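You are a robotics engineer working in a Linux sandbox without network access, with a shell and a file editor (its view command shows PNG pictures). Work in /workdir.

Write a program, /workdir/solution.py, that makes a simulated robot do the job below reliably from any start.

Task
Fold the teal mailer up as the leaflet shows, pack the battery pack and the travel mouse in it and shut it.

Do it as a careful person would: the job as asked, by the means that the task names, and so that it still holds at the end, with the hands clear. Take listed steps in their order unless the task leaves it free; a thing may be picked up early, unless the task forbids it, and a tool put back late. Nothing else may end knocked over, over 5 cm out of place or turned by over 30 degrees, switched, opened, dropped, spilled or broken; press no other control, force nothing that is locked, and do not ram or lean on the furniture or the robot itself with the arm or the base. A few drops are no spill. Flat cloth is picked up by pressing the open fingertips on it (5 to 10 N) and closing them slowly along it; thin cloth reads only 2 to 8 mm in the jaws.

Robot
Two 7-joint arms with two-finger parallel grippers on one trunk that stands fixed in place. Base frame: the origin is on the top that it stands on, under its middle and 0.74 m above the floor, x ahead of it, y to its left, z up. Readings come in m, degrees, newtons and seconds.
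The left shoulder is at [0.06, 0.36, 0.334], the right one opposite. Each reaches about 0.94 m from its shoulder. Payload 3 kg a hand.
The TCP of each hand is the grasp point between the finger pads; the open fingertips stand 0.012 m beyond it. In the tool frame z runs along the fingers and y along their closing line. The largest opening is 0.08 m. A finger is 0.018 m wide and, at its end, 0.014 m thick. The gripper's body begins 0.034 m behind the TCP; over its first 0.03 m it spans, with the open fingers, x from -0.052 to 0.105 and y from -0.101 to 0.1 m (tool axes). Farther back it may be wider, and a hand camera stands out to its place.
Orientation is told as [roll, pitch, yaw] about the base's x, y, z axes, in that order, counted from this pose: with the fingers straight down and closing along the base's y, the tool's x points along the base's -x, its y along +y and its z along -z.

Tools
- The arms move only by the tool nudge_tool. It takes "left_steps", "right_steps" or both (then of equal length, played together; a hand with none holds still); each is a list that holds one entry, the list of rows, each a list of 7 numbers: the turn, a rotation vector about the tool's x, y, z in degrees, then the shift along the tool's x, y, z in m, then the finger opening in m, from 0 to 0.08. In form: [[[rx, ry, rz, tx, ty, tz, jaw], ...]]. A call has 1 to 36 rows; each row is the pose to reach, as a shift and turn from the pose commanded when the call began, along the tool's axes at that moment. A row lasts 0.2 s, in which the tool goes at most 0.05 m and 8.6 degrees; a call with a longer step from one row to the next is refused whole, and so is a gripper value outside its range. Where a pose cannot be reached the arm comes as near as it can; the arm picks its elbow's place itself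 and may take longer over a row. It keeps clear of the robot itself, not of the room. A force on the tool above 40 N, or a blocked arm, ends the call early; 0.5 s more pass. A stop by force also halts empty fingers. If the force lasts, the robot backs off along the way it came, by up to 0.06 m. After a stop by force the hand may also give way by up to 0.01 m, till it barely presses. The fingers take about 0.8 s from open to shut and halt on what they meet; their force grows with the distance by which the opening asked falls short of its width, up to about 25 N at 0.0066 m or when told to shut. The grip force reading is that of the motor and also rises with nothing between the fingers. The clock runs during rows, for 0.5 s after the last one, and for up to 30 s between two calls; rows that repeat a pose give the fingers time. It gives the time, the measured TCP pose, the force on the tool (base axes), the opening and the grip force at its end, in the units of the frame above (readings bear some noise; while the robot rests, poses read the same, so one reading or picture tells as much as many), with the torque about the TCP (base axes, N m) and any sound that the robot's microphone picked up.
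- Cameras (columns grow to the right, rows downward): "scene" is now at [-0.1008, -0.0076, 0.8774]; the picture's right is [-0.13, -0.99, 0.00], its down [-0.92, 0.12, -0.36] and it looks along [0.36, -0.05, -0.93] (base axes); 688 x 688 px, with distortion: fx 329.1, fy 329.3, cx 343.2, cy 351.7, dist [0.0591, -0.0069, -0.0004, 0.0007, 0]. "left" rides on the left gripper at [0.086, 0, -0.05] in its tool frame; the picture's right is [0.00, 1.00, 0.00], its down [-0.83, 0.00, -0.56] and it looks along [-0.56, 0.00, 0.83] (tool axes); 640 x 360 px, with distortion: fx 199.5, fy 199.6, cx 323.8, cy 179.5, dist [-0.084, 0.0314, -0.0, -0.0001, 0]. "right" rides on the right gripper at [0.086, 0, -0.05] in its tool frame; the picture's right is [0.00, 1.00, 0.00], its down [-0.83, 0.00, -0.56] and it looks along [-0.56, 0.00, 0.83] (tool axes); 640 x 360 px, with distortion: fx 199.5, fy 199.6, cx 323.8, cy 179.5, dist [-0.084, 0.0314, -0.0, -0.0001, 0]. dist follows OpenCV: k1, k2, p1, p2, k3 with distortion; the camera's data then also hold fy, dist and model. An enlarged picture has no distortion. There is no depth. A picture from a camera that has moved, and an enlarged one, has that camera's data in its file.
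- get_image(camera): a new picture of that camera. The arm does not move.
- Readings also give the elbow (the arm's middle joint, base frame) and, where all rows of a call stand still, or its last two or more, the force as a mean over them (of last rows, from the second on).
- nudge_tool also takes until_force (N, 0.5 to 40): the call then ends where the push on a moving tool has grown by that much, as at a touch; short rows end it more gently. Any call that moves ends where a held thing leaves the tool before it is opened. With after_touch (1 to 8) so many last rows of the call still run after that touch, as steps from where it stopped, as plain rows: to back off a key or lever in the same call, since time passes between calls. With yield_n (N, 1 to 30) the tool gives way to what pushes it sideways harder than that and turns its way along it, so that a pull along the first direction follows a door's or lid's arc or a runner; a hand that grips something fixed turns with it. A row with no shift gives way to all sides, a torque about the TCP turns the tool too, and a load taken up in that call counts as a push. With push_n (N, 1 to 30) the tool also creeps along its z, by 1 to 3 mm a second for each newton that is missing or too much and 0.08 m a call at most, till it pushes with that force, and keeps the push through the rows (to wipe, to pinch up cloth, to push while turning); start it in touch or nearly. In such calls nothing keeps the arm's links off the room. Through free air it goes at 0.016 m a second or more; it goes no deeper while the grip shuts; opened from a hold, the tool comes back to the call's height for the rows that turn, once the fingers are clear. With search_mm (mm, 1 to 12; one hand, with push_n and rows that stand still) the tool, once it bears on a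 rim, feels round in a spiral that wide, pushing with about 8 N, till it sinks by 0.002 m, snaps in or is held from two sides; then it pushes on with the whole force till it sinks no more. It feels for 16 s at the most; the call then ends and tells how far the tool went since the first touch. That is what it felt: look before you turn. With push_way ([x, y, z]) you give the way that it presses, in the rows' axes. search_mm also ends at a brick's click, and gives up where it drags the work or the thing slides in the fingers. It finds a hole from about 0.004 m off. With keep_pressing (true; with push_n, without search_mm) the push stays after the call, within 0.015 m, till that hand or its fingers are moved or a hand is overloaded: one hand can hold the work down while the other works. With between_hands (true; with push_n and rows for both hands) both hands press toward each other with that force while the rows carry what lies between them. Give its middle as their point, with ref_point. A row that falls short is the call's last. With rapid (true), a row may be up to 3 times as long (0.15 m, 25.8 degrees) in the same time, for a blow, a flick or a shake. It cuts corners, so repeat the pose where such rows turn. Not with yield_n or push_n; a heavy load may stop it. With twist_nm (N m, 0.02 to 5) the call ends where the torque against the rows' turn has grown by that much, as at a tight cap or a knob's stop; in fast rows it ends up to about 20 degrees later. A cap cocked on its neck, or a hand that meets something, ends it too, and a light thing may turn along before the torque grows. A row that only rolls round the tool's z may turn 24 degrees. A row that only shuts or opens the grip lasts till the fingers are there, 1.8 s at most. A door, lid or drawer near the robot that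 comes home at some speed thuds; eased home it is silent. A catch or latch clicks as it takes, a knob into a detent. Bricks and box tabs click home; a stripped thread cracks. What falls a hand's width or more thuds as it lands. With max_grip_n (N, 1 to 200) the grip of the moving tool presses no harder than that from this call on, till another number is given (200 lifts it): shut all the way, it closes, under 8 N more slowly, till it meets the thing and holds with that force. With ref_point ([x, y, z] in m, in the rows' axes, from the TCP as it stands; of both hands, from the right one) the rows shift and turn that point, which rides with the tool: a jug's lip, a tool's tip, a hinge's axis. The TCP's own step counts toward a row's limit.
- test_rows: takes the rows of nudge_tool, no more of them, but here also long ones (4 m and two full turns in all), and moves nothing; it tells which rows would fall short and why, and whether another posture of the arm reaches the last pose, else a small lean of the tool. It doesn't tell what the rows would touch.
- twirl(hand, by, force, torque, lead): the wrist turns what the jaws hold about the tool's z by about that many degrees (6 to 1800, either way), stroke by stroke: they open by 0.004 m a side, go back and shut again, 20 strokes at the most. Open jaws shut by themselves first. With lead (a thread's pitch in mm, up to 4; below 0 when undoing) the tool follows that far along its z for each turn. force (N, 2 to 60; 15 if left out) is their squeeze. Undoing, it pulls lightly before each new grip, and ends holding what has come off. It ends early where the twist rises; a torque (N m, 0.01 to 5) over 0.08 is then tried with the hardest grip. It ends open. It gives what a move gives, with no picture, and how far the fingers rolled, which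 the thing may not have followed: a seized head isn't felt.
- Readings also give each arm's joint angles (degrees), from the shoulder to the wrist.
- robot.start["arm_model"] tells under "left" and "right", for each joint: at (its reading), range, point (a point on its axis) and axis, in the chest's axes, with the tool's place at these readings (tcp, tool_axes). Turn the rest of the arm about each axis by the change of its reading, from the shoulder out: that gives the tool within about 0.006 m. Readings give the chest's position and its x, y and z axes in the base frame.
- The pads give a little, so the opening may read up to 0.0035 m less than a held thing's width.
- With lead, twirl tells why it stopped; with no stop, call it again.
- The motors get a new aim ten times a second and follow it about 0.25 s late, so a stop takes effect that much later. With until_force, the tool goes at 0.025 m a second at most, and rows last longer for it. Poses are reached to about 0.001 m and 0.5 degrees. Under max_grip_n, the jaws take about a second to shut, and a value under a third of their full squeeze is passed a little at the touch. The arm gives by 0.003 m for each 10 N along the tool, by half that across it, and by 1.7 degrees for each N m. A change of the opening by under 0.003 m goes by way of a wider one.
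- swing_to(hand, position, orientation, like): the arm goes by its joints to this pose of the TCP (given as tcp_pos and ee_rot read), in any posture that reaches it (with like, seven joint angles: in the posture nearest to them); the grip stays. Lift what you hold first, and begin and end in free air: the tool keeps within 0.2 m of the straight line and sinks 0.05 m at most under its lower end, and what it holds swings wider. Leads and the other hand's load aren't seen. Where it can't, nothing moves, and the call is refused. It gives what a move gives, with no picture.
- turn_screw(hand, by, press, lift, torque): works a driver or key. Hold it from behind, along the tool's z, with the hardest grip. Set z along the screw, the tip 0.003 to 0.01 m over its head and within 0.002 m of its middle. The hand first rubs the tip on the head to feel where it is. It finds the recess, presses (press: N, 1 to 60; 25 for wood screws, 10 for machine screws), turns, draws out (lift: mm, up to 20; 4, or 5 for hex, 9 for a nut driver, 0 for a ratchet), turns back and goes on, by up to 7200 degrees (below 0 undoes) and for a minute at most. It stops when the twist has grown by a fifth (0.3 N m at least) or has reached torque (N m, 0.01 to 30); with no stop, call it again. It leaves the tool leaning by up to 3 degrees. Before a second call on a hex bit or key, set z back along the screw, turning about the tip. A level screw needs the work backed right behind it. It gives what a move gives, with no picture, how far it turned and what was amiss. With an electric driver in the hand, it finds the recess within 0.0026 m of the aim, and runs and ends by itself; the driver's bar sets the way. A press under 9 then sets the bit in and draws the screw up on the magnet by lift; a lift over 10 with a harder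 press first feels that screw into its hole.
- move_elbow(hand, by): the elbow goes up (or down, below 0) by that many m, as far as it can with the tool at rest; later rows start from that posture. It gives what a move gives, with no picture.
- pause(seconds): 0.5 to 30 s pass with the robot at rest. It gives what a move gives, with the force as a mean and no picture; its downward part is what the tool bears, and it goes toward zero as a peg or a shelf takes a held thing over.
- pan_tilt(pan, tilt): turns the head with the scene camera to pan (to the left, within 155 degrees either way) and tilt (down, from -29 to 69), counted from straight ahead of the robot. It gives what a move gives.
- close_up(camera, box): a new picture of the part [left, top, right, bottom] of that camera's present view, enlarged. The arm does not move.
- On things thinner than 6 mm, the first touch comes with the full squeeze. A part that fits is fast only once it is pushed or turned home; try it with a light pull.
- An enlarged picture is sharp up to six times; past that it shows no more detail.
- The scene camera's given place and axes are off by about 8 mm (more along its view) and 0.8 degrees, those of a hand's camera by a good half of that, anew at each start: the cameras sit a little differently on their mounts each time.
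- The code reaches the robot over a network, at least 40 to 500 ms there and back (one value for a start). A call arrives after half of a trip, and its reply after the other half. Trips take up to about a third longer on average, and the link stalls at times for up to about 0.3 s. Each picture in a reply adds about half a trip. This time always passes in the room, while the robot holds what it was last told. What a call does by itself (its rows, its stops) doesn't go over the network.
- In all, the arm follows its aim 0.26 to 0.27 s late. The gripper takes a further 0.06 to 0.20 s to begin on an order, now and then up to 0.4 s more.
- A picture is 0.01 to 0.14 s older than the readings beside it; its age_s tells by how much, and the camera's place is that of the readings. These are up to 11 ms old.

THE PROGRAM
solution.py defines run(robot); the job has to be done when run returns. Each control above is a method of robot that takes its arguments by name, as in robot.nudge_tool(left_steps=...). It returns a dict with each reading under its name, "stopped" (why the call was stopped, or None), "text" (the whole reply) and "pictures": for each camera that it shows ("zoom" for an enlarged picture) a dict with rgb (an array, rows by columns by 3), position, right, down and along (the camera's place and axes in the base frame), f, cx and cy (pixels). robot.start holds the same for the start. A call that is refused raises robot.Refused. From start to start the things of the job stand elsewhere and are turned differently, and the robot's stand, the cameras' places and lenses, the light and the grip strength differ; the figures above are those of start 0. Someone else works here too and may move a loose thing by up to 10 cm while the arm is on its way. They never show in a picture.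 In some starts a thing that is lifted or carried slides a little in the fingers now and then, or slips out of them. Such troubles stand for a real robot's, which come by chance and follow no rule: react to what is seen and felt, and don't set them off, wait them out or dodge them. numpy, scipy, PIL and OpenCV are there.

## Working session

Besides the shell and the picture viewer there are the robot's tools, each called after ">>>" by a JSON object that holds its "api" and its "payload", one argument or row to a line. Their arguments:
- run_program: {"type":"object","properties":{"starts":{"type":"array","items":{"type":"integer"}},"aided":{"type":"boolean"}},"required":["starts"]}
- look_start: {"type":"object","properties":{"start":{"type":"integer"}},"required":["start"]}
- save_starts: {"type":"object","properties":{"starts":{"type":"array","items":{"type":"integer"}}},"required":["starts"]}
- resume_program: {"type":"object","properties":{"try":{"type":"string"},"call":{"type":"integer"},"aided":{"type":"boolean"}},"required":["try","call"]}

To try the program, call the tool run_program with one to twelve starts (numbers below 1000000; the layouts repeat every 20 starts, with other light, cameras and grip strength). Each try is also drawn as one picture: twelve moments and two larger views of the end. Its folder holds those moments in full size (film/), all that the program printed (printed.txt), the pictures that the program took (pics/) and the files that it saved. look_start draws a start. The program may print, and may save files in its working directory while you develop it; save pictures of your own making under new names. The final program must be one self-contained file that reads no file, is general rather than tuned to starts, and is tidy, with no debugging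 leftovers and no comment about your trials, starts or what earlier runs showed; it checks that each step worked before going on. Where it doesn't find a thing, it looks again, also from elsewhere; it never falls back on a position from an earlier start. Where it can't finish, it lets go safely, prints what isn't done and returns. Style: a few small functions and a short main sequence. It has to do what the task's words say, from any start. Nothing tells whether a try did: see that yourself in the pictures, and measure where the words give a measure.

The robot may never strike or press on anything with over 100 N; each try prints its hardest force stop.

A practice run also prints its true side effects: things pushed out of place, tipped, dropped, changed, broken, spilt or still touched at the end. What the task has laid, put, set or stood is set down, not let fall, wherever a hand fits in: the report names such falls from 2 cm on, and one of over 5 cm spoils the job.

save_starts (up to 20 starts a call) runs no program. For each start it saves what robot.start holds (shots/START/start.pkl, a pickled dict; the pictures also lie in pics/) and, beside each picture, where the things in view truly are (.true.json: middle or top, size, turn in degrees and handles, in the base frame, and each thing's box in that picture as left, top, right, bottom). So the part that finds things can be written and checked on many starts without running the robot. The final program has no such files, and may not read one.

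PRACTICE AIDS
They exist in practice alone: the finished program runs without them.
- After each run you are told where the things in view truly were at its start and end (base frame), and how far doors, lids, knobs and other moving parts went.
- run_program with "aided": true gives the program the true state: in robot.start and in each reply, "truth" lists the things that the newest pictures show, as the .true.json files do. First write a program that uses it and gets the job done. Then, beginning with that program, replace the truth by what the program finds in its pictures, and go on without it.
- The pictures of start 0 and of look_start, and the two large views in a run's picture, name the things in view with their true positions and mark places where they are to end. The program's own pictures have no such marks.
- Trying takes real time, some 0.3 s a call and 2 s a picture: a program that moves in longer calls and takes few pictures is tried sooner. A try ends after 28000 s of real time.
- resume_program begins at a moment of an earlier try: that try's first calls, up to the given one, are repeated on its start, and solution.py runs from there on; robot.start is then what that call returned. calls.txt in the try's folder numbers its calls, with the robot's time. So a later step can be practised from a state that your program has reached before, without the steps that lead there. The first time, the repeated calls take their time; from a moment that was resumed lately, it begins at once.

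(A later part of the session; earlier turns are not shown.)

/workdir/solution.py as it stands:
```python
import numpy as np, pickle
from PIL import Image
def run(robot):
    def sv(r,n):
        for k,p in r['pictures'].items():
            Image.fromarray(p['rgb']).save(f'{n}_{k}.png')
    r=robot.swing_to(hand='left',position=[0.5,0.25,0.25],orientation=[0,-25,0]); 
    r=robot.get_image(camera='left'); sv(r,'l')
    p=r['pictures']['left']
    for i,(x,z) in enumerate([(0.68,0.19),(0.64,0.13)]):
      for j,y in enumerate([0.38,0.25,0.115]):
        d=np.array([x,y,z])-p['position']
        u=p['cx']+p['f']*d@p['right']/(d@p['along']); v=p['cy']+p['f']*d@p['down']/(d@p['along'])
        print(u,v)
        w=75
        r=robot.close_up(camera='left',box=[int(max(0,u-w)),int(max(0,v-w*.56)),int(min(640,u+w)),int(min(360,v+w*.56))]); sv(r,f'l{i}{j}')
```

```bash
cd /workdir; d=$(ls -d runs/*|tail -1); python3 -c "
from PIL import Image
W=Image.new('RGB',(640*3,360*2))
for i in range(2):
  for j in range(3):
    W.paste(Image.open('$d/l%d%d_zoom.png'%(i,j)).rotate(180),(j*640,i*360))
W.save('pics/leaf.png')"
python3 - <<'E'
import json,numpy as np
# all parts in the mailer's own frame
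seen={}
for s in range(20):
  for c in ['scene','left','right']:
    t=json.load(open(f'/workdir/shots/{s}/pics/000_{c}.true.json'))['things']
    m=[x for x in json.load(open(f'/workdir/shots/{s}/pics/000_scene.true.json'))['things'] if x['name']=='teal mailer'][0]
    a=np.radians(m['yaw']);R=np.array([[np.cos(a),np.sin(a),0],[-np.sin(a),np.cos(a),0],[0,0,1]]);o=np.array(m['centre']);o[2]=0
    for x in t:
        if 'pivot' in x and 'mailer' in x['name']:
            seen.setdefault(x['name'],[]).append(np.r_[R@(x['centre']-o),R@(x['pivot']-o),R@x['axis'],R@(x.get('handles',[o])[0]-o),x['shut_open']])
np.set_printoptions(precision=4,suppress=True,linewidth=200)
for k,v in sorted(seen.items()): print(k[12:].ljust(18),len(v),np.mean(v,0))
E
```

```text
back wall          15 [-0.0003  0.0838  0.002  -0.0004  0.0542  0.002   1.0008  0.0028  0.      0.      0.      0.     90.      0.    ]
front wall         48 [-0.0001 -0.0831  0.002  -0.0001 -0.0539  0.002  -1.0002 -0.      0.      0.      0.      0.     90.      0.    ]
left back ear      30 [-0.1114  0.082   0.002  -0.0876  0.0842  0.002  -0.0023  1.0004  0.     -0.1295  0.0779  0.002  90.      0.    ]
left front ear     51 [-0.1112 -0.0821  0.002  -0.0876 -0.0843  0.002   0.0001  1.0003  0.     -0.1295 -0.0782  0.002  90.      0.    ]
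left inner wall    42 [-0.1857  0.0001  0.002  -0.1566  0.      0.002  -0.0006  1.0005  0.     -0.207  -0.0001  0.002  90.      0.    ]
left lid wing      18 [-0.1014  0.1661  0.002  -0.0798  0.1637  0.002  -0.0015  1.0002  0.     -0.1219  0.1766  0.002  90.      0.    ]
left outer wall    42 [-0.1206 -0.0001  0.002  -0.0908 -0.      0.002  -0.0006  1.0005  0.      0.      0.      0.     90.      0.    ]
left wall top      42 [-0.1534  0.      0.002  -0.15   -0.      0.002  -0.0006  1.0005  0.      0.      0.      0.     90.      0.    ]
lid                3 [ 0.0015  0.165   0.002   0.0012  0.113   0.002   0.9972 -0.0051  0.      0.      0.      0.     90.      0.    ]
right back ear     3 [ 0.1114  0.0826  0.002   0.0871  0.0844  0.002  -0.0001 -1.0042  0.      0.1289  0.0791  0.002  90.      0.    ]
right front ear    48 [ 0.111  -0.082   0.002   0.0874 -0.0841  0.002   0.     -1.0002  0.      0.1293 -0.0781  0.002  90.      0.    ]
right inner wall   36 [ 0.1854  0.0002  0.002   0.1564  0.0002  0.002  -0.0005 -1.0011  0.      0.2068  0.0003  0.002  90.      0.    ]
right lid wing     3 [ 0.1025  0.1651  0.002   0.0811  0.163   0.002  -0.0051 -0.9972  0.      0.1232  0.1758  0.002  90.      0.    ]
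right outer wall   36 [ 0.1204  0.0003  0.002   0.0906  0.      0.002  -0.0002 -1.0008  0.      0.      0.      0.     90.      0.    ]
right wall top     36 [ 0.153   0.0003  0.002   0.1497  0.0003  0.002  -0.0002 -1.0008  0.      0.      0.      0.     90.      0.    ]
tuck flap          6 [ 0.0005  0.2439  0.002   0.0007  0.2179  0.002   0.9986  0.0012  0.      0.0003  0.2618  0.002  90.      0.    ]
```

View /workdir/pics/leaf.png

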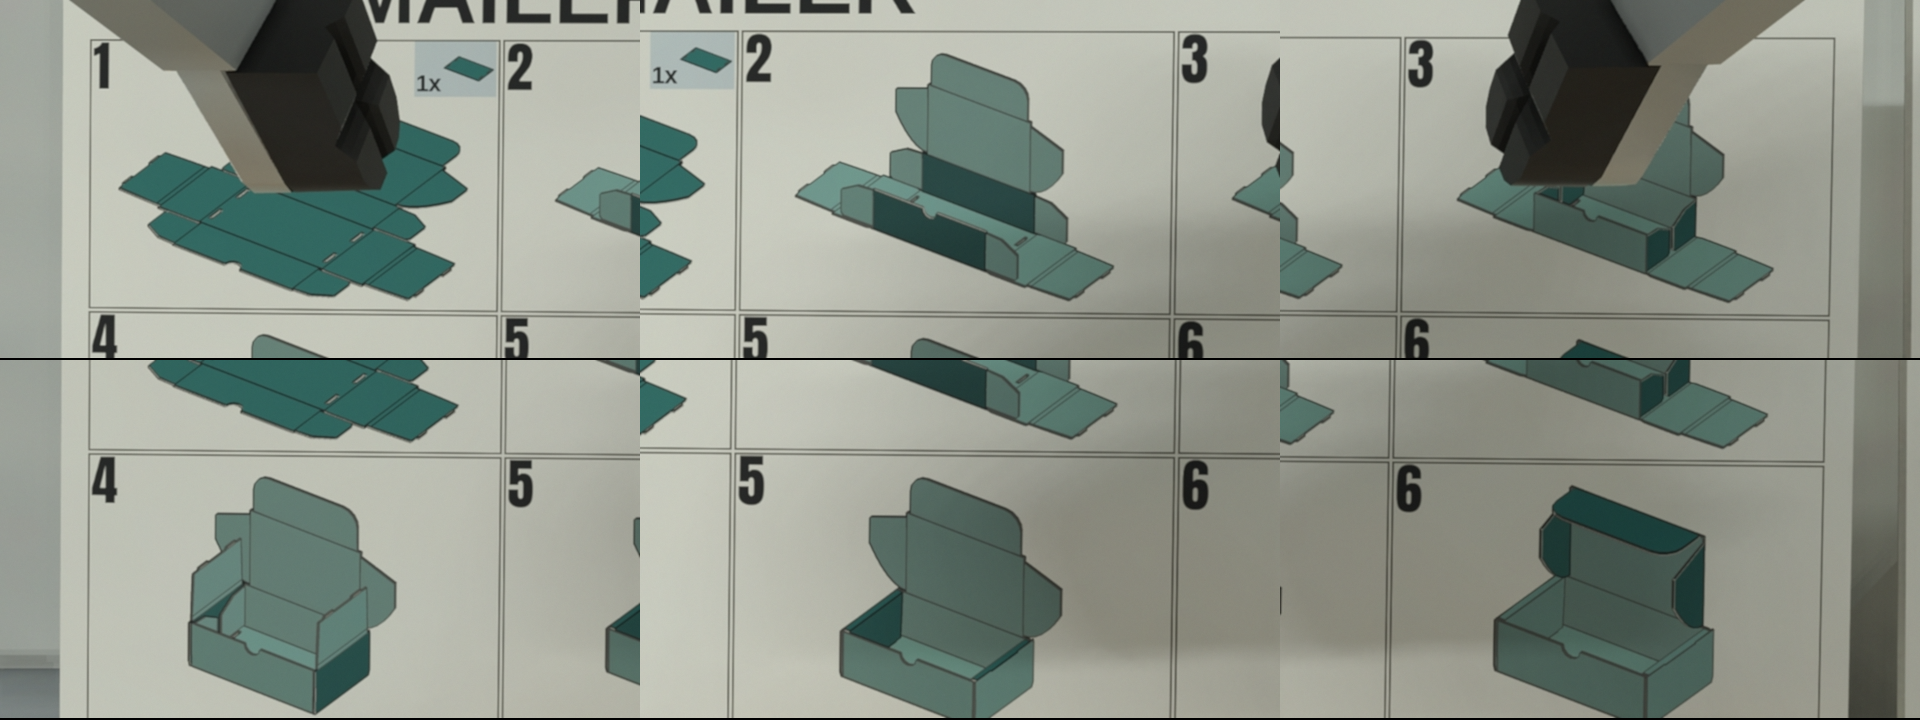

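```bash
mkdir -p /workdir/dev; cd /workdir; cat > dev/lib0.py <<'E'
import numpy as np, pickle, time
from PIL import Image
from scipy.spatial.transform import Rotation as Rot, Slerp
np.set_printoptions(precision=4,suppress=True,linewidth=200)
R0=np.diag([-1.,1,-1])
def rpy2R(a): return Rot.from_euler('xyz',a,degrees=True).as_matrix()@R0
def R2rpy(R): return Rot.from_matrix(R@R0).as_euler('xyz',degrees=True)
def rot(ax,deg): return Rot.from_rotvec(np.array(ax,float)/np.linalg.norm(ax)*np.radians(deg)).as_matrix()
class Bot:
    def __init__(s,robot):
        s.r=robot; s.last=robot.start; s.cmd={}; s.jaw={}; s.n=0
        for h in('left','right'): s.sync(h); s.jaw[h]=min(.08,max(0,s.last[h+'_finger_gap']))
    def pose(s,h): return np.array(s.last[h+'_tcp_pos']),rpy2R(s.last[h+'_ee_rot'])
    def sync(s,h): s.cmd[h]=s.pose(h)
    def F(s,h): return np.array(s.last[h+'_contact_force'])
    def dense(s,h,way,step,turn):
        p,R=s.cmd[h]; j=s.jaw[h]; out=[]
        for w in way:
            q=np.array(w[0],float) if w[0] is not None else p; Q=w[1] if w[1] is not None else R; k=w[2] if len(w)>2 else j
            rv=Rot.from_matrix(R.T@Q).as_rotvec()
            n=max(1,int(np.ceil(max(np.linalg.norm(q-p)/step,np.degrees(np.linalg.norm(rv))/turn)-1e-9)))
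            for i in range(1,n+1): out.append((p+(q-p)*i/n,R@Rot.from_rotvec(rv*i/n).as_matrix(),k))
            p,R,j=q,Q,k
        return out
    def go(s,step=.04,turn=8,left=None,right=None,**kw):
        P={h:s.dense(h,w,step,turn) for h,w in(('left',left),('right',right)) if w}
        n=max(map(len,P.values()))
        for h in P: P[h]+= [P[h][-1]]*(n-len(P[h]))
        for a in range(0,n,36):
            args={}
            for h in P:
                p,R=s.cmd[h]
                args[h+'_steps']=[[[*map(float,Rot.from_matrix(R.T@Q).as_rotvec(degrees=True)),*map(float,R.T@(q-p)),float(k)] for q,Q,k in P[h][a:a+36]]]
            s.last=s.r.nudge_tool(**args,**kw)
            for h in P:
                q,Q,k=P[h][a:a+36][-1]; s.cmd[h]=(q,Q); s.jaw[h]=k
            if s.last['stopped']:
                print('STOP',s.last['stopped'])
                for h in P: s.sync(h)
                break
        return s.last
    def swing(s,h,p,R,**kw):
        s.last=s.r.swing_to(hand=h,position=list(map(float,p)),orientation=list(map(float,R2rpy(R))),**kw); s.sync(h)
    def snap(s,cam,name,box=None):
        r=s.r.close_up(camera=cam,box=box) if box else s.r.get_image(camera=cam)
        p=list(r['pictures'].values())[0]
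        Image.fromarray(p['rgb']).save(name+'.png'); pickle.dump(p,open(name+'.pkl','wb')); return r
    def say(s,tag=''):
        l=s.last
        print(tag,'t=%.1f'%l['time_s'],*[f"| {h[0]} p{l[h+'_tcp_pos']} d{((np.array(l[h+'_tcp_pos'])-s.cmd[h][0])*1000).round(1)} F{l[h+'_contact_force']} g{l[h+'_finger_gap']}" for h in('left','right')])
def angles(r):
    return {t['name'][12:].replace('left ','L').replace('right ','R'):t['now'] for t in r.get('truth',[]) if 'now' in t and 'mailer' in t['name']}
def mailer(r):
    m=[t for t in r['truth'] if t['name']=='teal mailer'][0]
    return np.array([*m['centre'][:2],0]),rot([0,0,1],m['yaw'])
E
cat > dev/e1.py <<'E'
def run(robot):
    b=Bot(robot); o,M=mailer(robot.start)
    t=time.time()
    r=b.go(left=[([0.36,0.08,0.2],rpy2R([0,30,0]))],right=[([0.4,-0.45,0.3],None)]); print(time.time()-t,r['text'],r['pictures'].keys())
    b.snap('left','a')
    b.go(left=[([0.33,-0.02,0.18],rpy2R([0,-34,0]))]); b.snap('left','b')
    b.go(left=[([0.2,-0.05,0.22],rpy2R([0,-34,0]))]); b.snap('left','c')
    # look at the right hand with the left camera
    b.go(left=[([0.36,0.25,0.25],rpy2R([0,0,0]))])
    b.go(left=[([0.36,0.15,0.25],rpy2R([-56,0,0])@rot([0,0,1],90))],right=[([0.36,-0.15,0.2],rpy2R([0,0,0]),0.0)]); b.say()
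    b.snap('left','d')
    b.go(right=[([0.36,-0.15,0.2],rpy2R([0,0,90]),0.0)]); b.say()
    b.snap('left','e')
    b.go(right=[([0.36,-0.15,0.2],rpy2R([0,0,90]),0.08)]); b.say()
    b.snap('left','f')
    b.snap('scene','g')
E
cat dev/lib0.py dev/e1.py > solution.py
```

```text
(no output)
```

>>> {"api": "run_program", "payload": {
  "starts": [5],
  "aided": true
}}

```text
start 5: the program ran to its end; ended at 22 s after 14 calls; force stops 0; side effects: none; picture: runs/005_start5/film.png
truly, at the start (base frame, m): teal mailer middle [0.372, -0.025, 0.002], turned 92.0 degrees; battery pack middle [0.228, 0.159, 0.008], turned 80.0 degrees; teal mailer inside top [0.368, -0.026, 0.003], turned 92.0 degrees; travel mouse middle [0.305, -0.38, 0.013], turned 96.0 degrees; teal mailer left inner wall middle [0.38, -0.211, 0.002], turned to 0.0 degrees (shut 90.0, open 0.0); teal mailer left wall top middle [0.378, -0.179, 0.002], turned to 0.0 degrees (shut 90.0, open 0.0); teal mailer left front ear middle [0.459, -0.133, 0.002], turned to -0.0 degrees (shut 90.0, open 0.0); teal mailer left outer wall middle [0.377, -0.146, 0.002], turned to -0.0 degrees (shut 90.0, open 0.0); teal mailer right front ear middle [0.449, 0.089, 0.002], turned to -0.0 degrees (shut 90.0, open 0.0); teal mailer left back ear middle [0.294, -0.14, 0.002], turned to 0.0 degrees (shut 90.0, open 0.0); teal mailer right inner wall middle [0.364, 0.16, 0.002], turned to 0.0 degrees (shut 90.0, open 0.0); teal mailer front wall middle [0.455, -0.022, 0.002], turned to -0.0 degrees (shut 90.0, open 0.0); teal mailer right wall top middle [0.365, 0.128, 0.002], turned to 0.0 degrees (shut 90.0, open 0.0); teal mailer right outer wall middle [0.366, 0.095, 0.002], turned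 to -0.0 degrees (shut 90.0, open 0.0); teal mailer left lid wing middle [0.21, -0.134, 0.002], turned to 0.0 degrees (shut 90.0, open 0.0); teal mailer back wall middle [0.288, -0.029, 0.002], turned to -0.0 degrees (shut 90.0, open 0.0)
truly, at the end (base frame, m): teal mailer middle [0.372, -0.025, 0.002], turned 92.0 degrees; battery pack middle [0.228, 0.159, 0.008], turned 80.0 degrees; teal mailer inside top [0.368, -0.026, 0.003], turned 92.0 degrees; travel mouse middle [0.305, -0.38, 0.013], turned 96.0 degrees; teal mailer left outer wall middle [0.377, -0.146, 0.002], turned to -0.0 degrees (shut 90.0, open 0.0); teal mailer left wall top middle [0.378, -0.179, 0.002], turned to 0.0 degrees (shut 90.0, open 0.0); teal mailer left inner wall middle [0.38, -0.211, 0.002], turned to 0.0 degrees (shut 90.0, open 0.0); teal mailer left back ear middle [0.294, -0.14, 0.002], turned to 0.0 degrees (shut 90.0, open 0.0); teal mailer left front ear middle [0.459, -0.133, 0.002], turned to -0.0 degrees (shut 90.0, open 0.0); teal mailer back wall middle [0.288, -0.029, 0.002], turned to -0.0 degrees (shut 90.0, open 0.0); teal mailer right inner wall middle [0.364, 0.16, 0.002], turned to 0.0 degrees (shut 90.0, open 0.0); teal mailer right wall top middle [0.365, 0.128, 0.002], turned to 0.0 degrees (shut 90.0, open 0.0); teal mailer left lid wing middle [0.21, -0.134, 0.002], turned to 0.0 degrees (shut 90.0, open 0.0); teal mailer front wall middle [0.455, -0.022, 0.002], turned to -0.0 degrees (shut 90.0, open 0.0); teal mailer right outer wall middle [0.366, 0.095, 0.002], turned to -0.0 degrees (shut 90.0, open 0.0); teal mailer right back ear middle [0.285, 0.082, 0.002], turned to 0.0 degrees (shut 90.0, open 0.0)
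truly, parts that move: teal mailer left inner wall turns from 90 (shut) to 0 (open) degrees: 0 at the start, 0 to 0 on the way, 0 at the end; teal mailer left wall top turns from 90 (shut) to 0 (open) degrees: 0 at the start, 0 to 0 on the way, 0 at the end; teal mailer left front ear turns from 90 (shut) to 0 (open) degrees: -0 at the start, -0 to -0 on the way, -0 at the end; teal mailer left outer wall turns from 90 (shut) to 0 (open) degrees: -0 at the start, -0 to -0 on the way, -0 at the end; teal mailer right front ear turns from 90 (shut) to 0 (open) degrees: -0 at the start, -0 to -0 on the way, -0 at the end; teal mailer left back ear turns from 90 (shut) to 0 (open) degrees: 0 at the start, 0 to 0 on the way, 0 at the end; teal mailer right inner wall turns from 90 (shut) to 0 (open) degrees: 0 at the start, 0 to 0 on the way, 0 at the end; teal mailer front wall turns from 90 (shut) to 0 (open) degrees: -0 at the start, -0 to -0 on the way, -0 at the end
2.2156901359558105 time_s: 2.6
left_tcp_pos: [0.3598, 0.0792, 0.2003]
left_ee_rot: [0.1, 29.8, 0.2]
left_contact_force: [0.2, 0.1, 0.6]
left_ft_torque: [0.03, -0.02, 0.0]
left_finger_gap: 0.0802
left_grip_force: 0.0
left_joint angles: [20.2, 2.0, 15.9, 135.7, 17.8, 68.1, 25.9]
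left_elbow: [0.1346, 0.3079, 0.6464]
right_tcp_pos: [0.3993, -0.4492, 0.2992]
right_ee_rot: [0.0, 0.0, 0.0]
right_contact_force: [-0.7, 0.5, 0.6]
right_ft_torque: [0.0, 0.0, -0.03]
right_finger_gap: 0.08
right_grip_force: 0.1
right_joint angles: [-7.1, -33.7, -7.5, 155.9, -4.9, 57.6, -10.7]
right_elbow: [-0.046, -0.3572, 0.6419]
left joints allow a turn about the tool's z of: [230.0, -90.0]
right joints allow a turn about the tool's z of: [180.0, -250.0]
chest position: [0.0001, 0.0, 0.334]
chest axes: [[1.0, -0.0001, 0.0], [0.0001, 1.0, 0.0], [0.0, 0.0, 1.0]]
head pan, tilt: [-17.4, 64.1] dict_keys([])
 t=15.8 | l p[0.3598, 0.1507, 0.2499] d[-0.2  0.7 -0.1] F[-0.1, 0.3, -0.2] g0.0802 | r p[0.3597, -0.1497, 0.1999] d[-0.3  0.3 -0.1] F[0.1, 0.4, 0.5] g0.0
 t=19.4 | l p[0.3597, 0.1504, 0.25] d[-0.3  0.4  0. ] F[0.4, 0.1, 0.0] g0.0802 | r p[0.3604, -0.1499, 0.2003] d[0.4 0.1 0.3] F[-0.4, 0.0, 0.3] g0.0
 t=21.5 | l p[0.3597, 0.1505, 0.25] d[-0.3  0.5  0. ] F[0.4, 0.0, 0.1] g0.0802 | r p[0.3605, -0.1499, 0.2003] d[0.5 0.1 0.3] F[0.2, 0.3, 0.9] g0.0797
```

```bash
cd /workdir; cat > dev/mont.py <<'E'
import sys,glob,os
from PIL import Image,ImageDraw
# mont.py cols width names... (names relative to newest run unless they hold a slash)
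cols,w=int(sys.argv[1]),int(sys.argv[2]); d=os.environ.get('D') or sorted(glob.glob('/workdir/runs/*'),key=lambda s:int(os.path.basename(s).split('_')[0]))[-1]
fs=[]
for n in sys.argv[3:]: fs+=sorted(glob.glob(n if n.startswith(('/','runs')) else f'{d}/{n}'+('' if n.endswith('.png') else '.png')))
ims=[Image.open(f).convert('RGB') for f in fs]; ims=[i.resize((w,int(i.height*w/i.width)),Image.LANCZOS) for i in ims]
rows=[ims[i:i+cols] for i in range(0,len(ims),cols)]
W=Image.new('RGB',(w*cols,sum(max(i.height for i in r) for r in rows))); y=0;k=0
for r in rows:
    for j,i in enumerate(r):
        ImageDraw.Draw(i).text((4,2),os.path.basename(fs[k]),fill=(255,255,0)); k+=1; W.paste(i,(j*w,y))
    y+=max(i.height for i in r)
W.save('/workdir/pics/m.png')
E
cat > dev/pr.sh <<'E'
d=$(ls -d /workdir/runs/* | sort -V | tail -1); cat $d/printed.txt
E
sh dev/pr.sh; python3 dev/mont.py 3 640 a b c d e f
```

```text
2.2156901359558105 time_s: 2.6
left_tcp_pos: [0.3598, 0.0792, 0.2003]
left_ee_rot: [0.1, 29.8, 0.2]
left_contact_force: [0.2, 0.1, 0.6]
left_ft_torque: [0.03, -0.02, 0.0]
left_finger_gap: 0.0802
left_grip_force: 0.0
left_joint angles: [20.2, 2.0, 15.9, 135.7, 17.8, 68.1, 25.9]
left_elbow: [0.1346, 0.3079, 0.6464]
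right_tcp_pos: [0.3993, -0.4492, 0.2992]
right_ee_rot: [0.0, 0.0, 0.0]
right_contact_force: [-0.7, 0.5, 0.6]
right_ft_torque: [0.0, 0.0, -0.03]
right_finger_gap: 0.08
right_grip_force: 0.1
right_joint angles: [-7.1, -33.7, -7.5, 155.9, -4.9, 57.6, -10.7]
right_elbow: [-0.046, -0.3572, 0.6419]
left joints allow a turn about the tool's z of: [230.0, -90.0]
right joints allow a turn about the tool's z of: [180.0, -250.0]
chest position: [0.0001, 0.0, 0.334]
chest axes: [[1.0, -0.0001, 0.0], [0.0001, 1.0, 0.0], [0.0, 0.0, 1.0]]
head pan, tilt: [-17.4, 64.1] dict_keys([])
 t=15.8 | l p[0.3598, 0.1507, 0.2499] d[-0.2  0.7 -0.1] F[-0.1, 0.3, -0.2] g0.0802 | r p[0.3597, -0.1497, 0.1999] d[-0.3  0.3 -0.1] F[0.1, 0.4, 0.5] g0.0
 t=19.4 | l p[0.3597, 0.1504, 0.25] d[-0.3  0.4  0. ] F[0.4, 0.1, 0.0] g0.0802 | r p[0.3604, -0.1499, 0.2003] d[0.4 0.1 0.3] F[-0.4, 0.0, 0.3] g0.0
 t=21.5 | l p[0.3597, 0.1505, 0.25] d[-0.3  0.5  0. ] F[0.4, 0.0, 0.1] g0.0802 | r p[0.3605, -0.1499, 0.2003] d[0.5 0.1 0.3] F[0.2, 0.3, 0.9] g0.0797
```

View /workdir/pics/m.png

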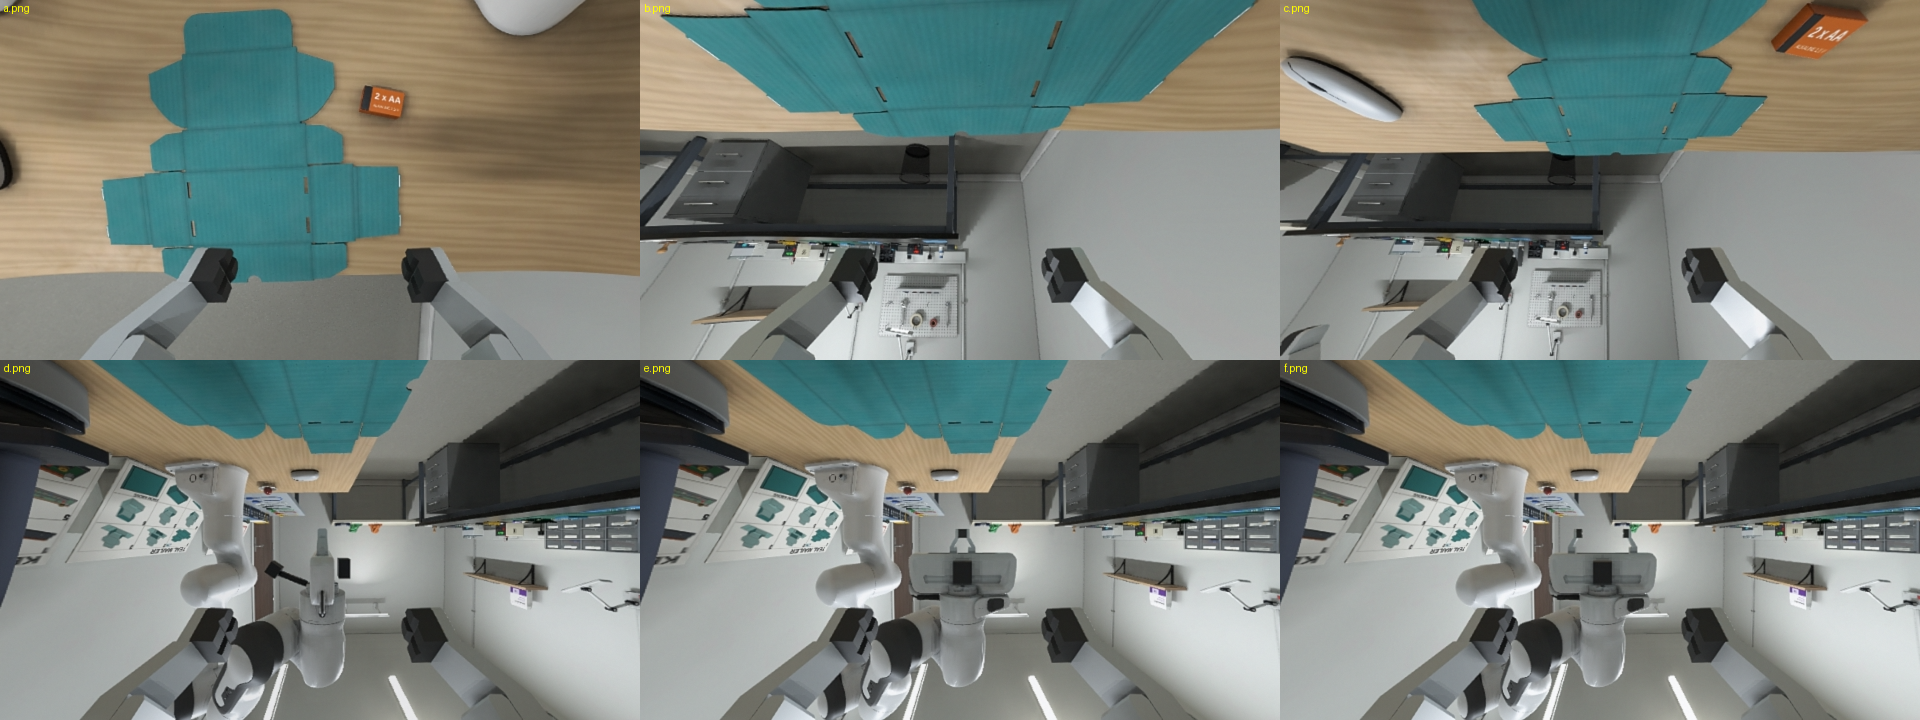

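```bash
cd /workdir; cat > dev/e1.py <<'E'
def run(robot):
    b=Bot(robot); o,M=mailer(robot.start)
    r=b.go(left=[([0.3,-0.03,0.28],rpy2R([0,34,0]))],right=[([0.4,-0.45,0.3],None)])
    r=b.snap('left','a')
    for t in r['truth']: print(t)
    for i,(u,v) in enumerate([(170,40),(320,40),(170,110),(320,110),(170,185),(320,185),(245,0),(245,220)]):
        b.snap('left',f'z{i}',[u,v,u+160,v+90])
    b.go(left=[([0.36,0.25,0.25],rpy2R([0,0,0]))])
    b.go(left=[([0.36,0.15,0.25],rpy2R([-56,0,0])@rot([0,0,1],90))],right=[([0.36,-0.15,0.25],rpy2R([0,0,0]),0.0)]); b.say()
    b.snap('left','d',[210,180,430,304])
    b.go(right=[([0.36,-0.15,0.25],rpy2R([0,0,90]),0.0)]); b.say()
    b.snap('left','e',[210,180,430,304])
    b.snap('left','e2',[270,180,376,240])
    b.go(right=[([0.36,-0.15,0.25],rpy2R([0,0,90]),0.08)]); b.say()
    b.snap('left','f',[270,180,376,240])
E
cat dev/lib0.py dev/e1.py > solution.py
```

```text
(no output)
```

>>> {"api": "run_program", "payload": {
  "starts": [8],
  "aided": true
}}

```text
start 8: the program ran to its end; ended at 24 s after 18 calls; force stops 0; side effects: none; picture: runs/006_start8/film.png
truly, at the start (base frame, m): teal mailer middle [0.313, -0.104, 0.002], turned 91.0 degrees; battery pack middle [0.291, 0.206, 0.008], turned -37.0 degrees; teal mailer inside top [0.309, -0.104, 0.003], turned 91.0 degrees; travel mouse middle [0.305, -0.48, 0.013], turned 96.0 degrees; teal mailer right front ear middle [0.393, 0.008, 0.002], turned to -0.0 degrees (shut 90.0, open 0.0); teal mailer front wall middle [0.396, -0.103, 0.002], turned to 0.0 degrees (shut 90.0, open 0.0); teal mailer left front ear middle [0.396, -0.214, 0.002], turned to -0.0 degrees (shut 90.0, open 0.0); teal mailer right outer wall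 middle [0.311, 0.016, 0.002], turned to -0.0 degrees (shut 90.0, open 0.0); teal mailer left inner wall middle [0.315, -0.29, 0.002], turned to 0.0 degrees (shut 90.0, open 0.0); teal mailer right wall top middle [0.311, 0.049, 0.002], turned to 0.0 degrees (shut 90.0, open 0.0); teal mailer right inner wall middle [0.31, 0.081, 0.002], turned to 0.0 degrees (shut 90.0, open 0.0); teal mailer left wall top middle [0.315, -0.258, 0.002], turned to 0.0 degrees (shut 90.0, open 0.0); teal mailer left outer wall middle [0.314, -0.225, 0.002], turned to -0.0 degrees (shut 90.0, open 0.0)
truly, at the end (base frame, m): teal mailer middle [0.313, -0.104, 0.002], turned 91.0 degrees; battery pack middle [0.291, 0.206, 0.008], turned -37.0 degrees; teal mailer inside top [0.309, -0.104, 0.003], turned 91.0 degrees; travel mouse middle [0.305, -0.48, 0.013], turned 96.0 degrees; teal mailer front wall middle [0.396, -0.103, 0.002], turned to 0.0 degrees (shut 90.0, open 0.0); teal mailer left front ear middle [0.396, -0.214, 0.002], turned to -0.0 degrees (shut 90.0, open 0.0); teal mailer left outer wall middle [0.314, -0.225, 0.002], turned to -0.0 degrees (shut 90.0, open 0.0); teal mailer left wall top middle [0.315, -0.258, 0.002], turned to 0.0 degrees (shut 90.0, open 0.0); teal mailer back wall middle [0.229, -0.105, 0.002], turned to -0.0 degrees (shut 90.0, open 0.0); teal mailer left back ear middle [0.232, -0.217, 0.002], turned to 0.0 degrees (shut 90.0, open 0.0); teal mailer left inner wall middle [0.315, -0.29, 0.002], turned to 0.0 degrees (shut 90.0, open 0.0); teal mailer right inner wall middle [0.31, 0.081, 0.002], turned to 0.0 degrees (shut 90.0, open 0.0); teal mailer right front ear middle [0.393, 0.008, 0.002], turned to -0.0 degrees (shut 90.0, open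 0.0); teal mailer right outer wall middle [0.311, 0.016, 0.002], turned to -0.0 degrees (shut 90.0, open 0.0); teal mailer right wall top middle [0.311, 0.049, 0.002], turned to 0.0 degrees (shut 90.0, open 0.0); teal mailer right back ear middle [0.229, 0.006, 0.002], turned to 0.0 degrees (shut 90.0, open 0.0)
truly, parts that move: teal mailer right front ear turns from 90 (shut) to 0 (open) degrees: -0 at the start, -0 to -0 on the way, -0 at the end; teal mailer front wall turns from 90 (shut) to 0 (open) degrees: 0 at the start, 0 to 0 on the way, 0 at the end; teal mailer left front ear turns from 90 (shut) to 0 (open) degrees: -0 at the start, -0 to -0 on the way, -0 at the end; teal mailer right outer wall turns from 90 (shut) to 0 (open) degrees: -0 at the start, -0 to -0 on the way, -0 at the end; teal mailer left inner wall turns from 90 (shut) to 0 (open) degrees: 0 at the start, 0 to 0 on the way, 0 at the end; teal mailer right wall top turns from 90 (shut) to 0 (open) degrees: 0 at the start, 0 to 0 on the way, 0 at the end; teal mailer right inner wall turns from 90 (shut) to 0 (open) degrees: 0 at the start, 0 to 0 on the way, 0 at the end; teal mailer left wall top turns from 90 (shut) to 0 (open) degrees: 0 at the start, 0 to 0 on the way, 0 at the end
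0.045, 0.002], 'now': 0.0, 'shut_open': [90.0, 0.0]}
{'name': 'teal mailer right front ear', 'centre': [0.393, 0.008, 0.002], 'handles': [[0.389, 0.026, 0.002]], 'moves': 'turns', 'axis': [1.0, 0.01, 0.0], 'pivot': [0.396, -0.016, 0.002], 'now': -0.0, 'shut_open': [90.0, 0.0]}
{'name': 'teal mailer back wall', 'centre': [0.229, -0.105, 0.002], 'moves': 'turns', 'axis': [-0.01, 1.0, 0.0], 'pivot': [0.259, -0.105, 0.002], 'now': -0.0, 'shut_open': [90.0, 0.0]}
{'name': 'teal mailer right inner wall', 'centre': [0.31, 0.081, 0.002], 'handles': [[0.31, 0.103, 0.002]], 'moves': 'turns', 'axis': [1.0, 0.01, 0.0], 'pivot': [0.311, 0.052, 0.002], 'now': 0.0, 'shut_open': [90.0, 0.0]}
{'name': 'teal mailer front wall', 'centre': [0.396, -0.103, 0.002], 'moves': 'turns', 'axis': [0.01, -1.0, 0.0], 'pivot': [0.367, -0.104, 0.002], 'now': 0.0, 'shut_open': [90.0, 0.0]}
{'name': 'teal mailer right lid wing', 'centre': [0.146, -0.005, 0.002], 'handles': [[0.134, 0.015, 0.002]], 'moves': 'turns', 'axis': [1.0, 0.01, 0.0], 'pivot': [0.148, -0.027, 0.002], 'now': 0.0, 'shut_open': [90.0, 0.0]}
{'name': 'teal mailer lid', 'centre': [0.147, -0.107, 0.002], 'moves': 'turns', 'axis': [-0.01, 1.0, 0.0], 'pivot': [0.2, -0.106, 0.002], 'now': -0.0, 'shut_open': [90.0, 0.0]}
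{'name': 'teal mailer left outer wall', 'centre': [0.314, -0.225, 0.002], 'moves': 'turns', 'axis': [-1.0, -0.01, 0.0], 'pivot': [0.314, -0.195, 0.002], 'now': -0.0, 'shut_open': [90.0, 0.0]}
{'name': 'teal mailer left back ear', 'centre': [0.232, -0.217, 0.002], 'handles': [[0.236, -0.235, 0.002]], 'moves': 'turns', 'axis': [-1.0, -0.01, 0.0], 'pivot': [0.23, -0.193, 0.002], 'now': 0.0, 'shut_open': [90.0, 0.0]}
{'name': 'teal mailer left front ear', 'centre': [0.396, -0.214, 0.002], 'handles': [[0.393, -0.233, 0.002]], 'moves': 'turns', 'axis': [-1.0, -0.01, 0.0], 'pivot': [0.398, -0.191, 0.002], 'now': -0.0, 'shut_open': [90.0, 0.0]}
STOP stopped in row 5 (left hand): the arm was blocked (forearm on something outside); the commanded pose is now the measured one
 t=15.2 | l p[0.3599, 0.2297, 0.2495] d[0. 0. 0.] F[-0.8, 0.1, -0.3] g0.0802 | r p[0.3868, -0.3476, 0.2824] d[0. 0. 0.] F[-0.3, 0.0, 0.4] g0.0002
 t=19.4 | l p[0.3598, 0.2298, 0.2495] d[-0.1  0.1  0. ] F[-0.2, -0.2, 0.8] g0.0802 | r p[0.359, -0.1498, 0.2489] d[-1.   0.2 -1.1] F[-0.3, 0.1, 1.0] g0.0002
 t=22.9 | l p[0.3598, 0.2298, 0.2495] d[-0.1  0.1  0. ] F[-0.1, 0.2, 0.6] g0.0802 | r p[0.359, -0.15, 0.249] d[-1.  0. -1.] F[-0.2, 0.0, -0.5] g0.0797
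```

```bash
cd /workdir; cat > dev/rect.py <<'E'
import pickle,numpy as np,cv2,glob,sys
from PIL import Image,ImageDraw
def proj(p,X):
    d=X-p['position']; z=d@p['along']; x=d@p['right']/z; y=d@p['down']/z
    if p.get('dist') is not None:
        k1,k2,p1,p2,k3=p['dist']; r=x*x+y*y; g=1+k1*r+k2*r*r+k3*r**3
        x,y=x*g+2*p1*x*y+p2*(r+2*x*x),y*g+p1*(r+2*y*y)+2*p2*x*y
    return np.stack([p['cx']+p['f']*x,p['cy']+p.get('fy',p['f'])*y],-1)
if __name__=='__main__':
    d='runs/006_start8'; o=np.array([0.313,-0.104,0.003]); a=np.radians(91)
    M=np.array([[np.cos(a),-np.sin(a),0],[np.sin(a),np.cos(a),0],[0,0,1]])
    s=0.00025; xs=np.arange(-.23,.23,s); ys=np.arange(.29,-.13,-s); X,Y=np.meshgrid(xs,ys)
    P=np.stack([X,Y,0*X],-1)@M.T+o; out=None
    for n in ['a']+[f'z{i}' for i in range(8)]:
        p=pickle.load(open(f'{d}/{n}.pkl','rb')); uv=proj(p,P).astype(np.float32); h,w=p['rgb'].shape[:2]
        im=cv2.remap(p['rgb'],uv[...,0],uv[...,1],cv2.INTER_CUBIC); ok=(uv[...,0]>1)&(uv[...,0]<w-2)&(uv[...,1]>1)&(uv[...,1]<h-2)
        if out is None: out=im
        else: out[ok]=im[ok]
    np.save('dev/rect.npy',out)
    I=Image.fromarray(out); D=ImageDraw.Draw(I)
    for x in np.arange(-.22,.23,.02): D.line([((x+.23)/s,0),((x+.23)/s,12)],fill='red'); D.text(((x+.23)/s,14),'%d'%round(x*1000),fill='black')
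    for y in np.arange(-.12,.29,.02): D.line([(0,(.29-y)/s),(12,(.29-y)/s)],fill='red'); D.text((14,(.29-y)/s),'%d'%round(y*1000),fill='black')
    I.save('pics/rect.png')
E
python3 dev/rect.py; python3 dev/mont.py 2 640 d e e2 f
```

```text
(no output)
```

View /workdir/pics/m.png

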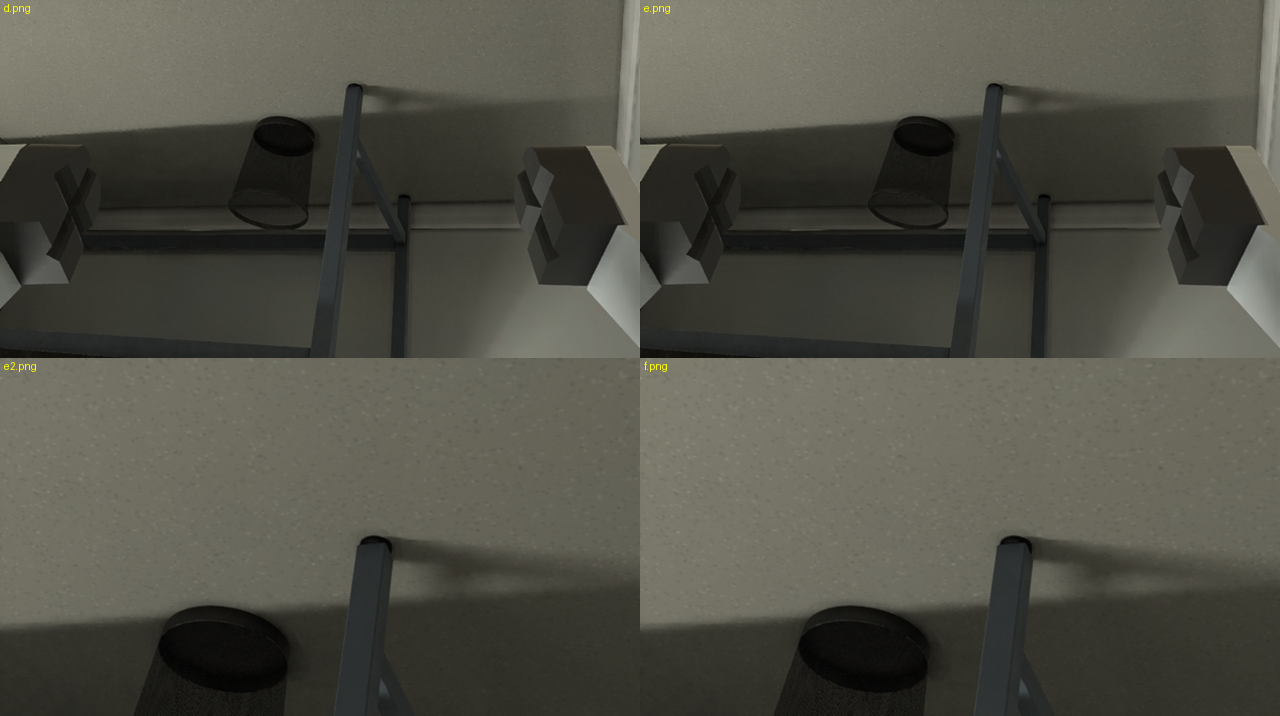

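View /workdir/pics/rect.png

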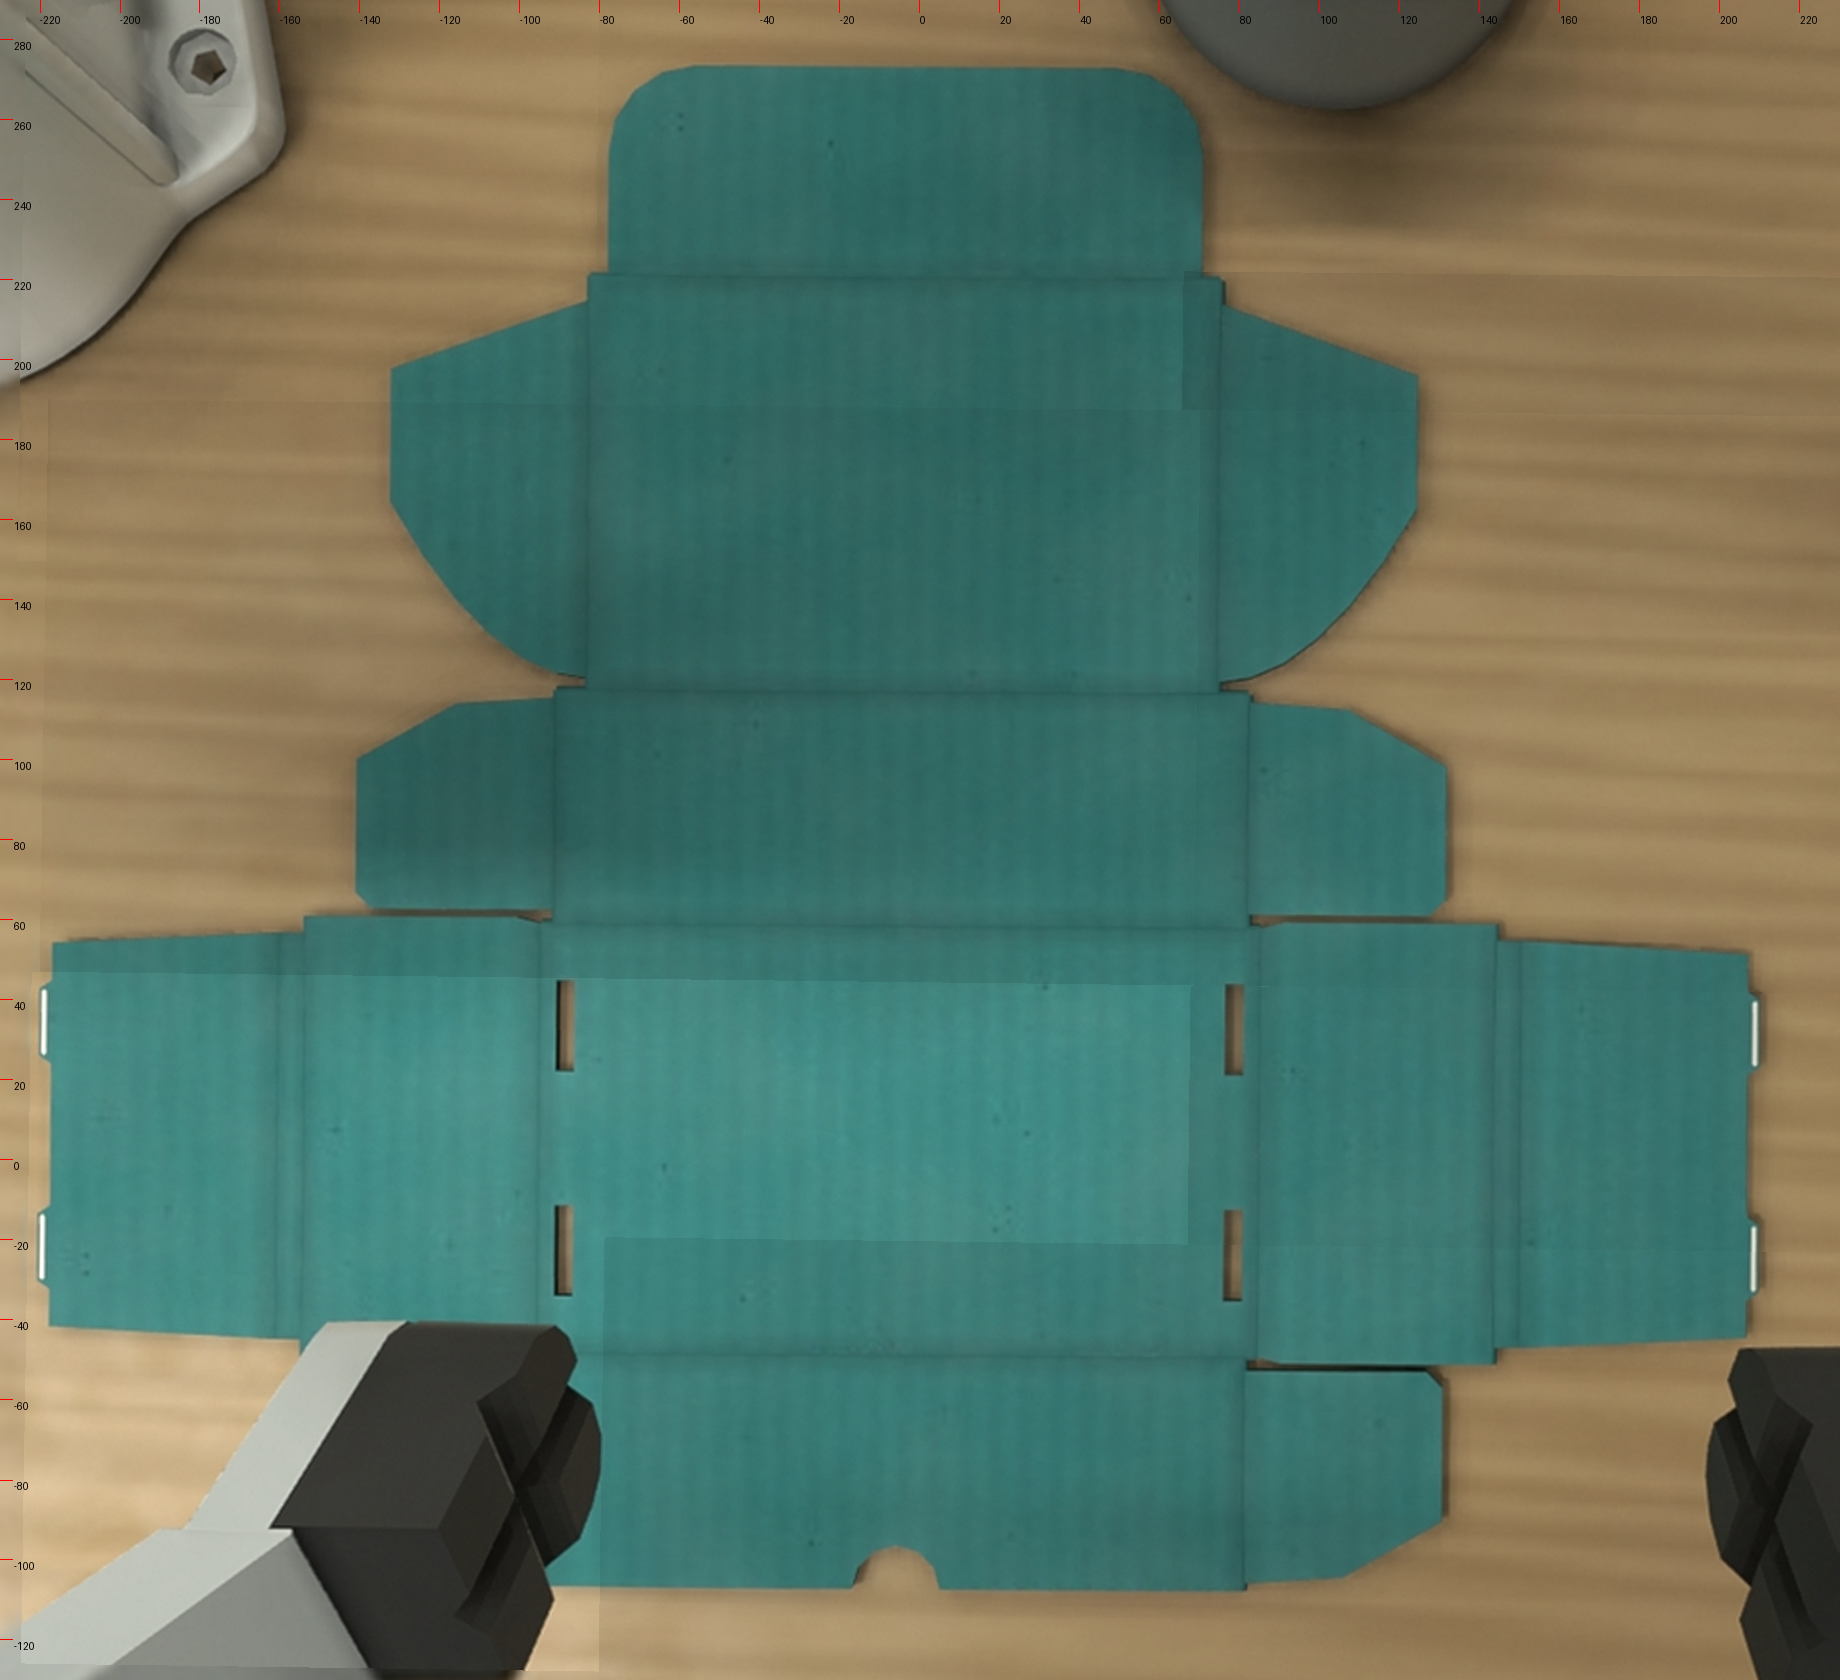

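```bash
cd /workdir; python3 dev/mont.py 4 400 'film/0[4-9]*' 'film/1*'; python3 -c "
import pickle,cv2,numpy as np
from PIL import Image
a=[np.array(Image.open(f'runs/005_start5/{n}.png'))[150:290,240:400] for n in 'def']
Image.fromarray(np.hstack([cv2.resize(x,None,fx=4,fy=4,interpolation=cv2.INTER_CUBIC) for x in a])).save('pics/h.png')"
```

```text
(no output)
```

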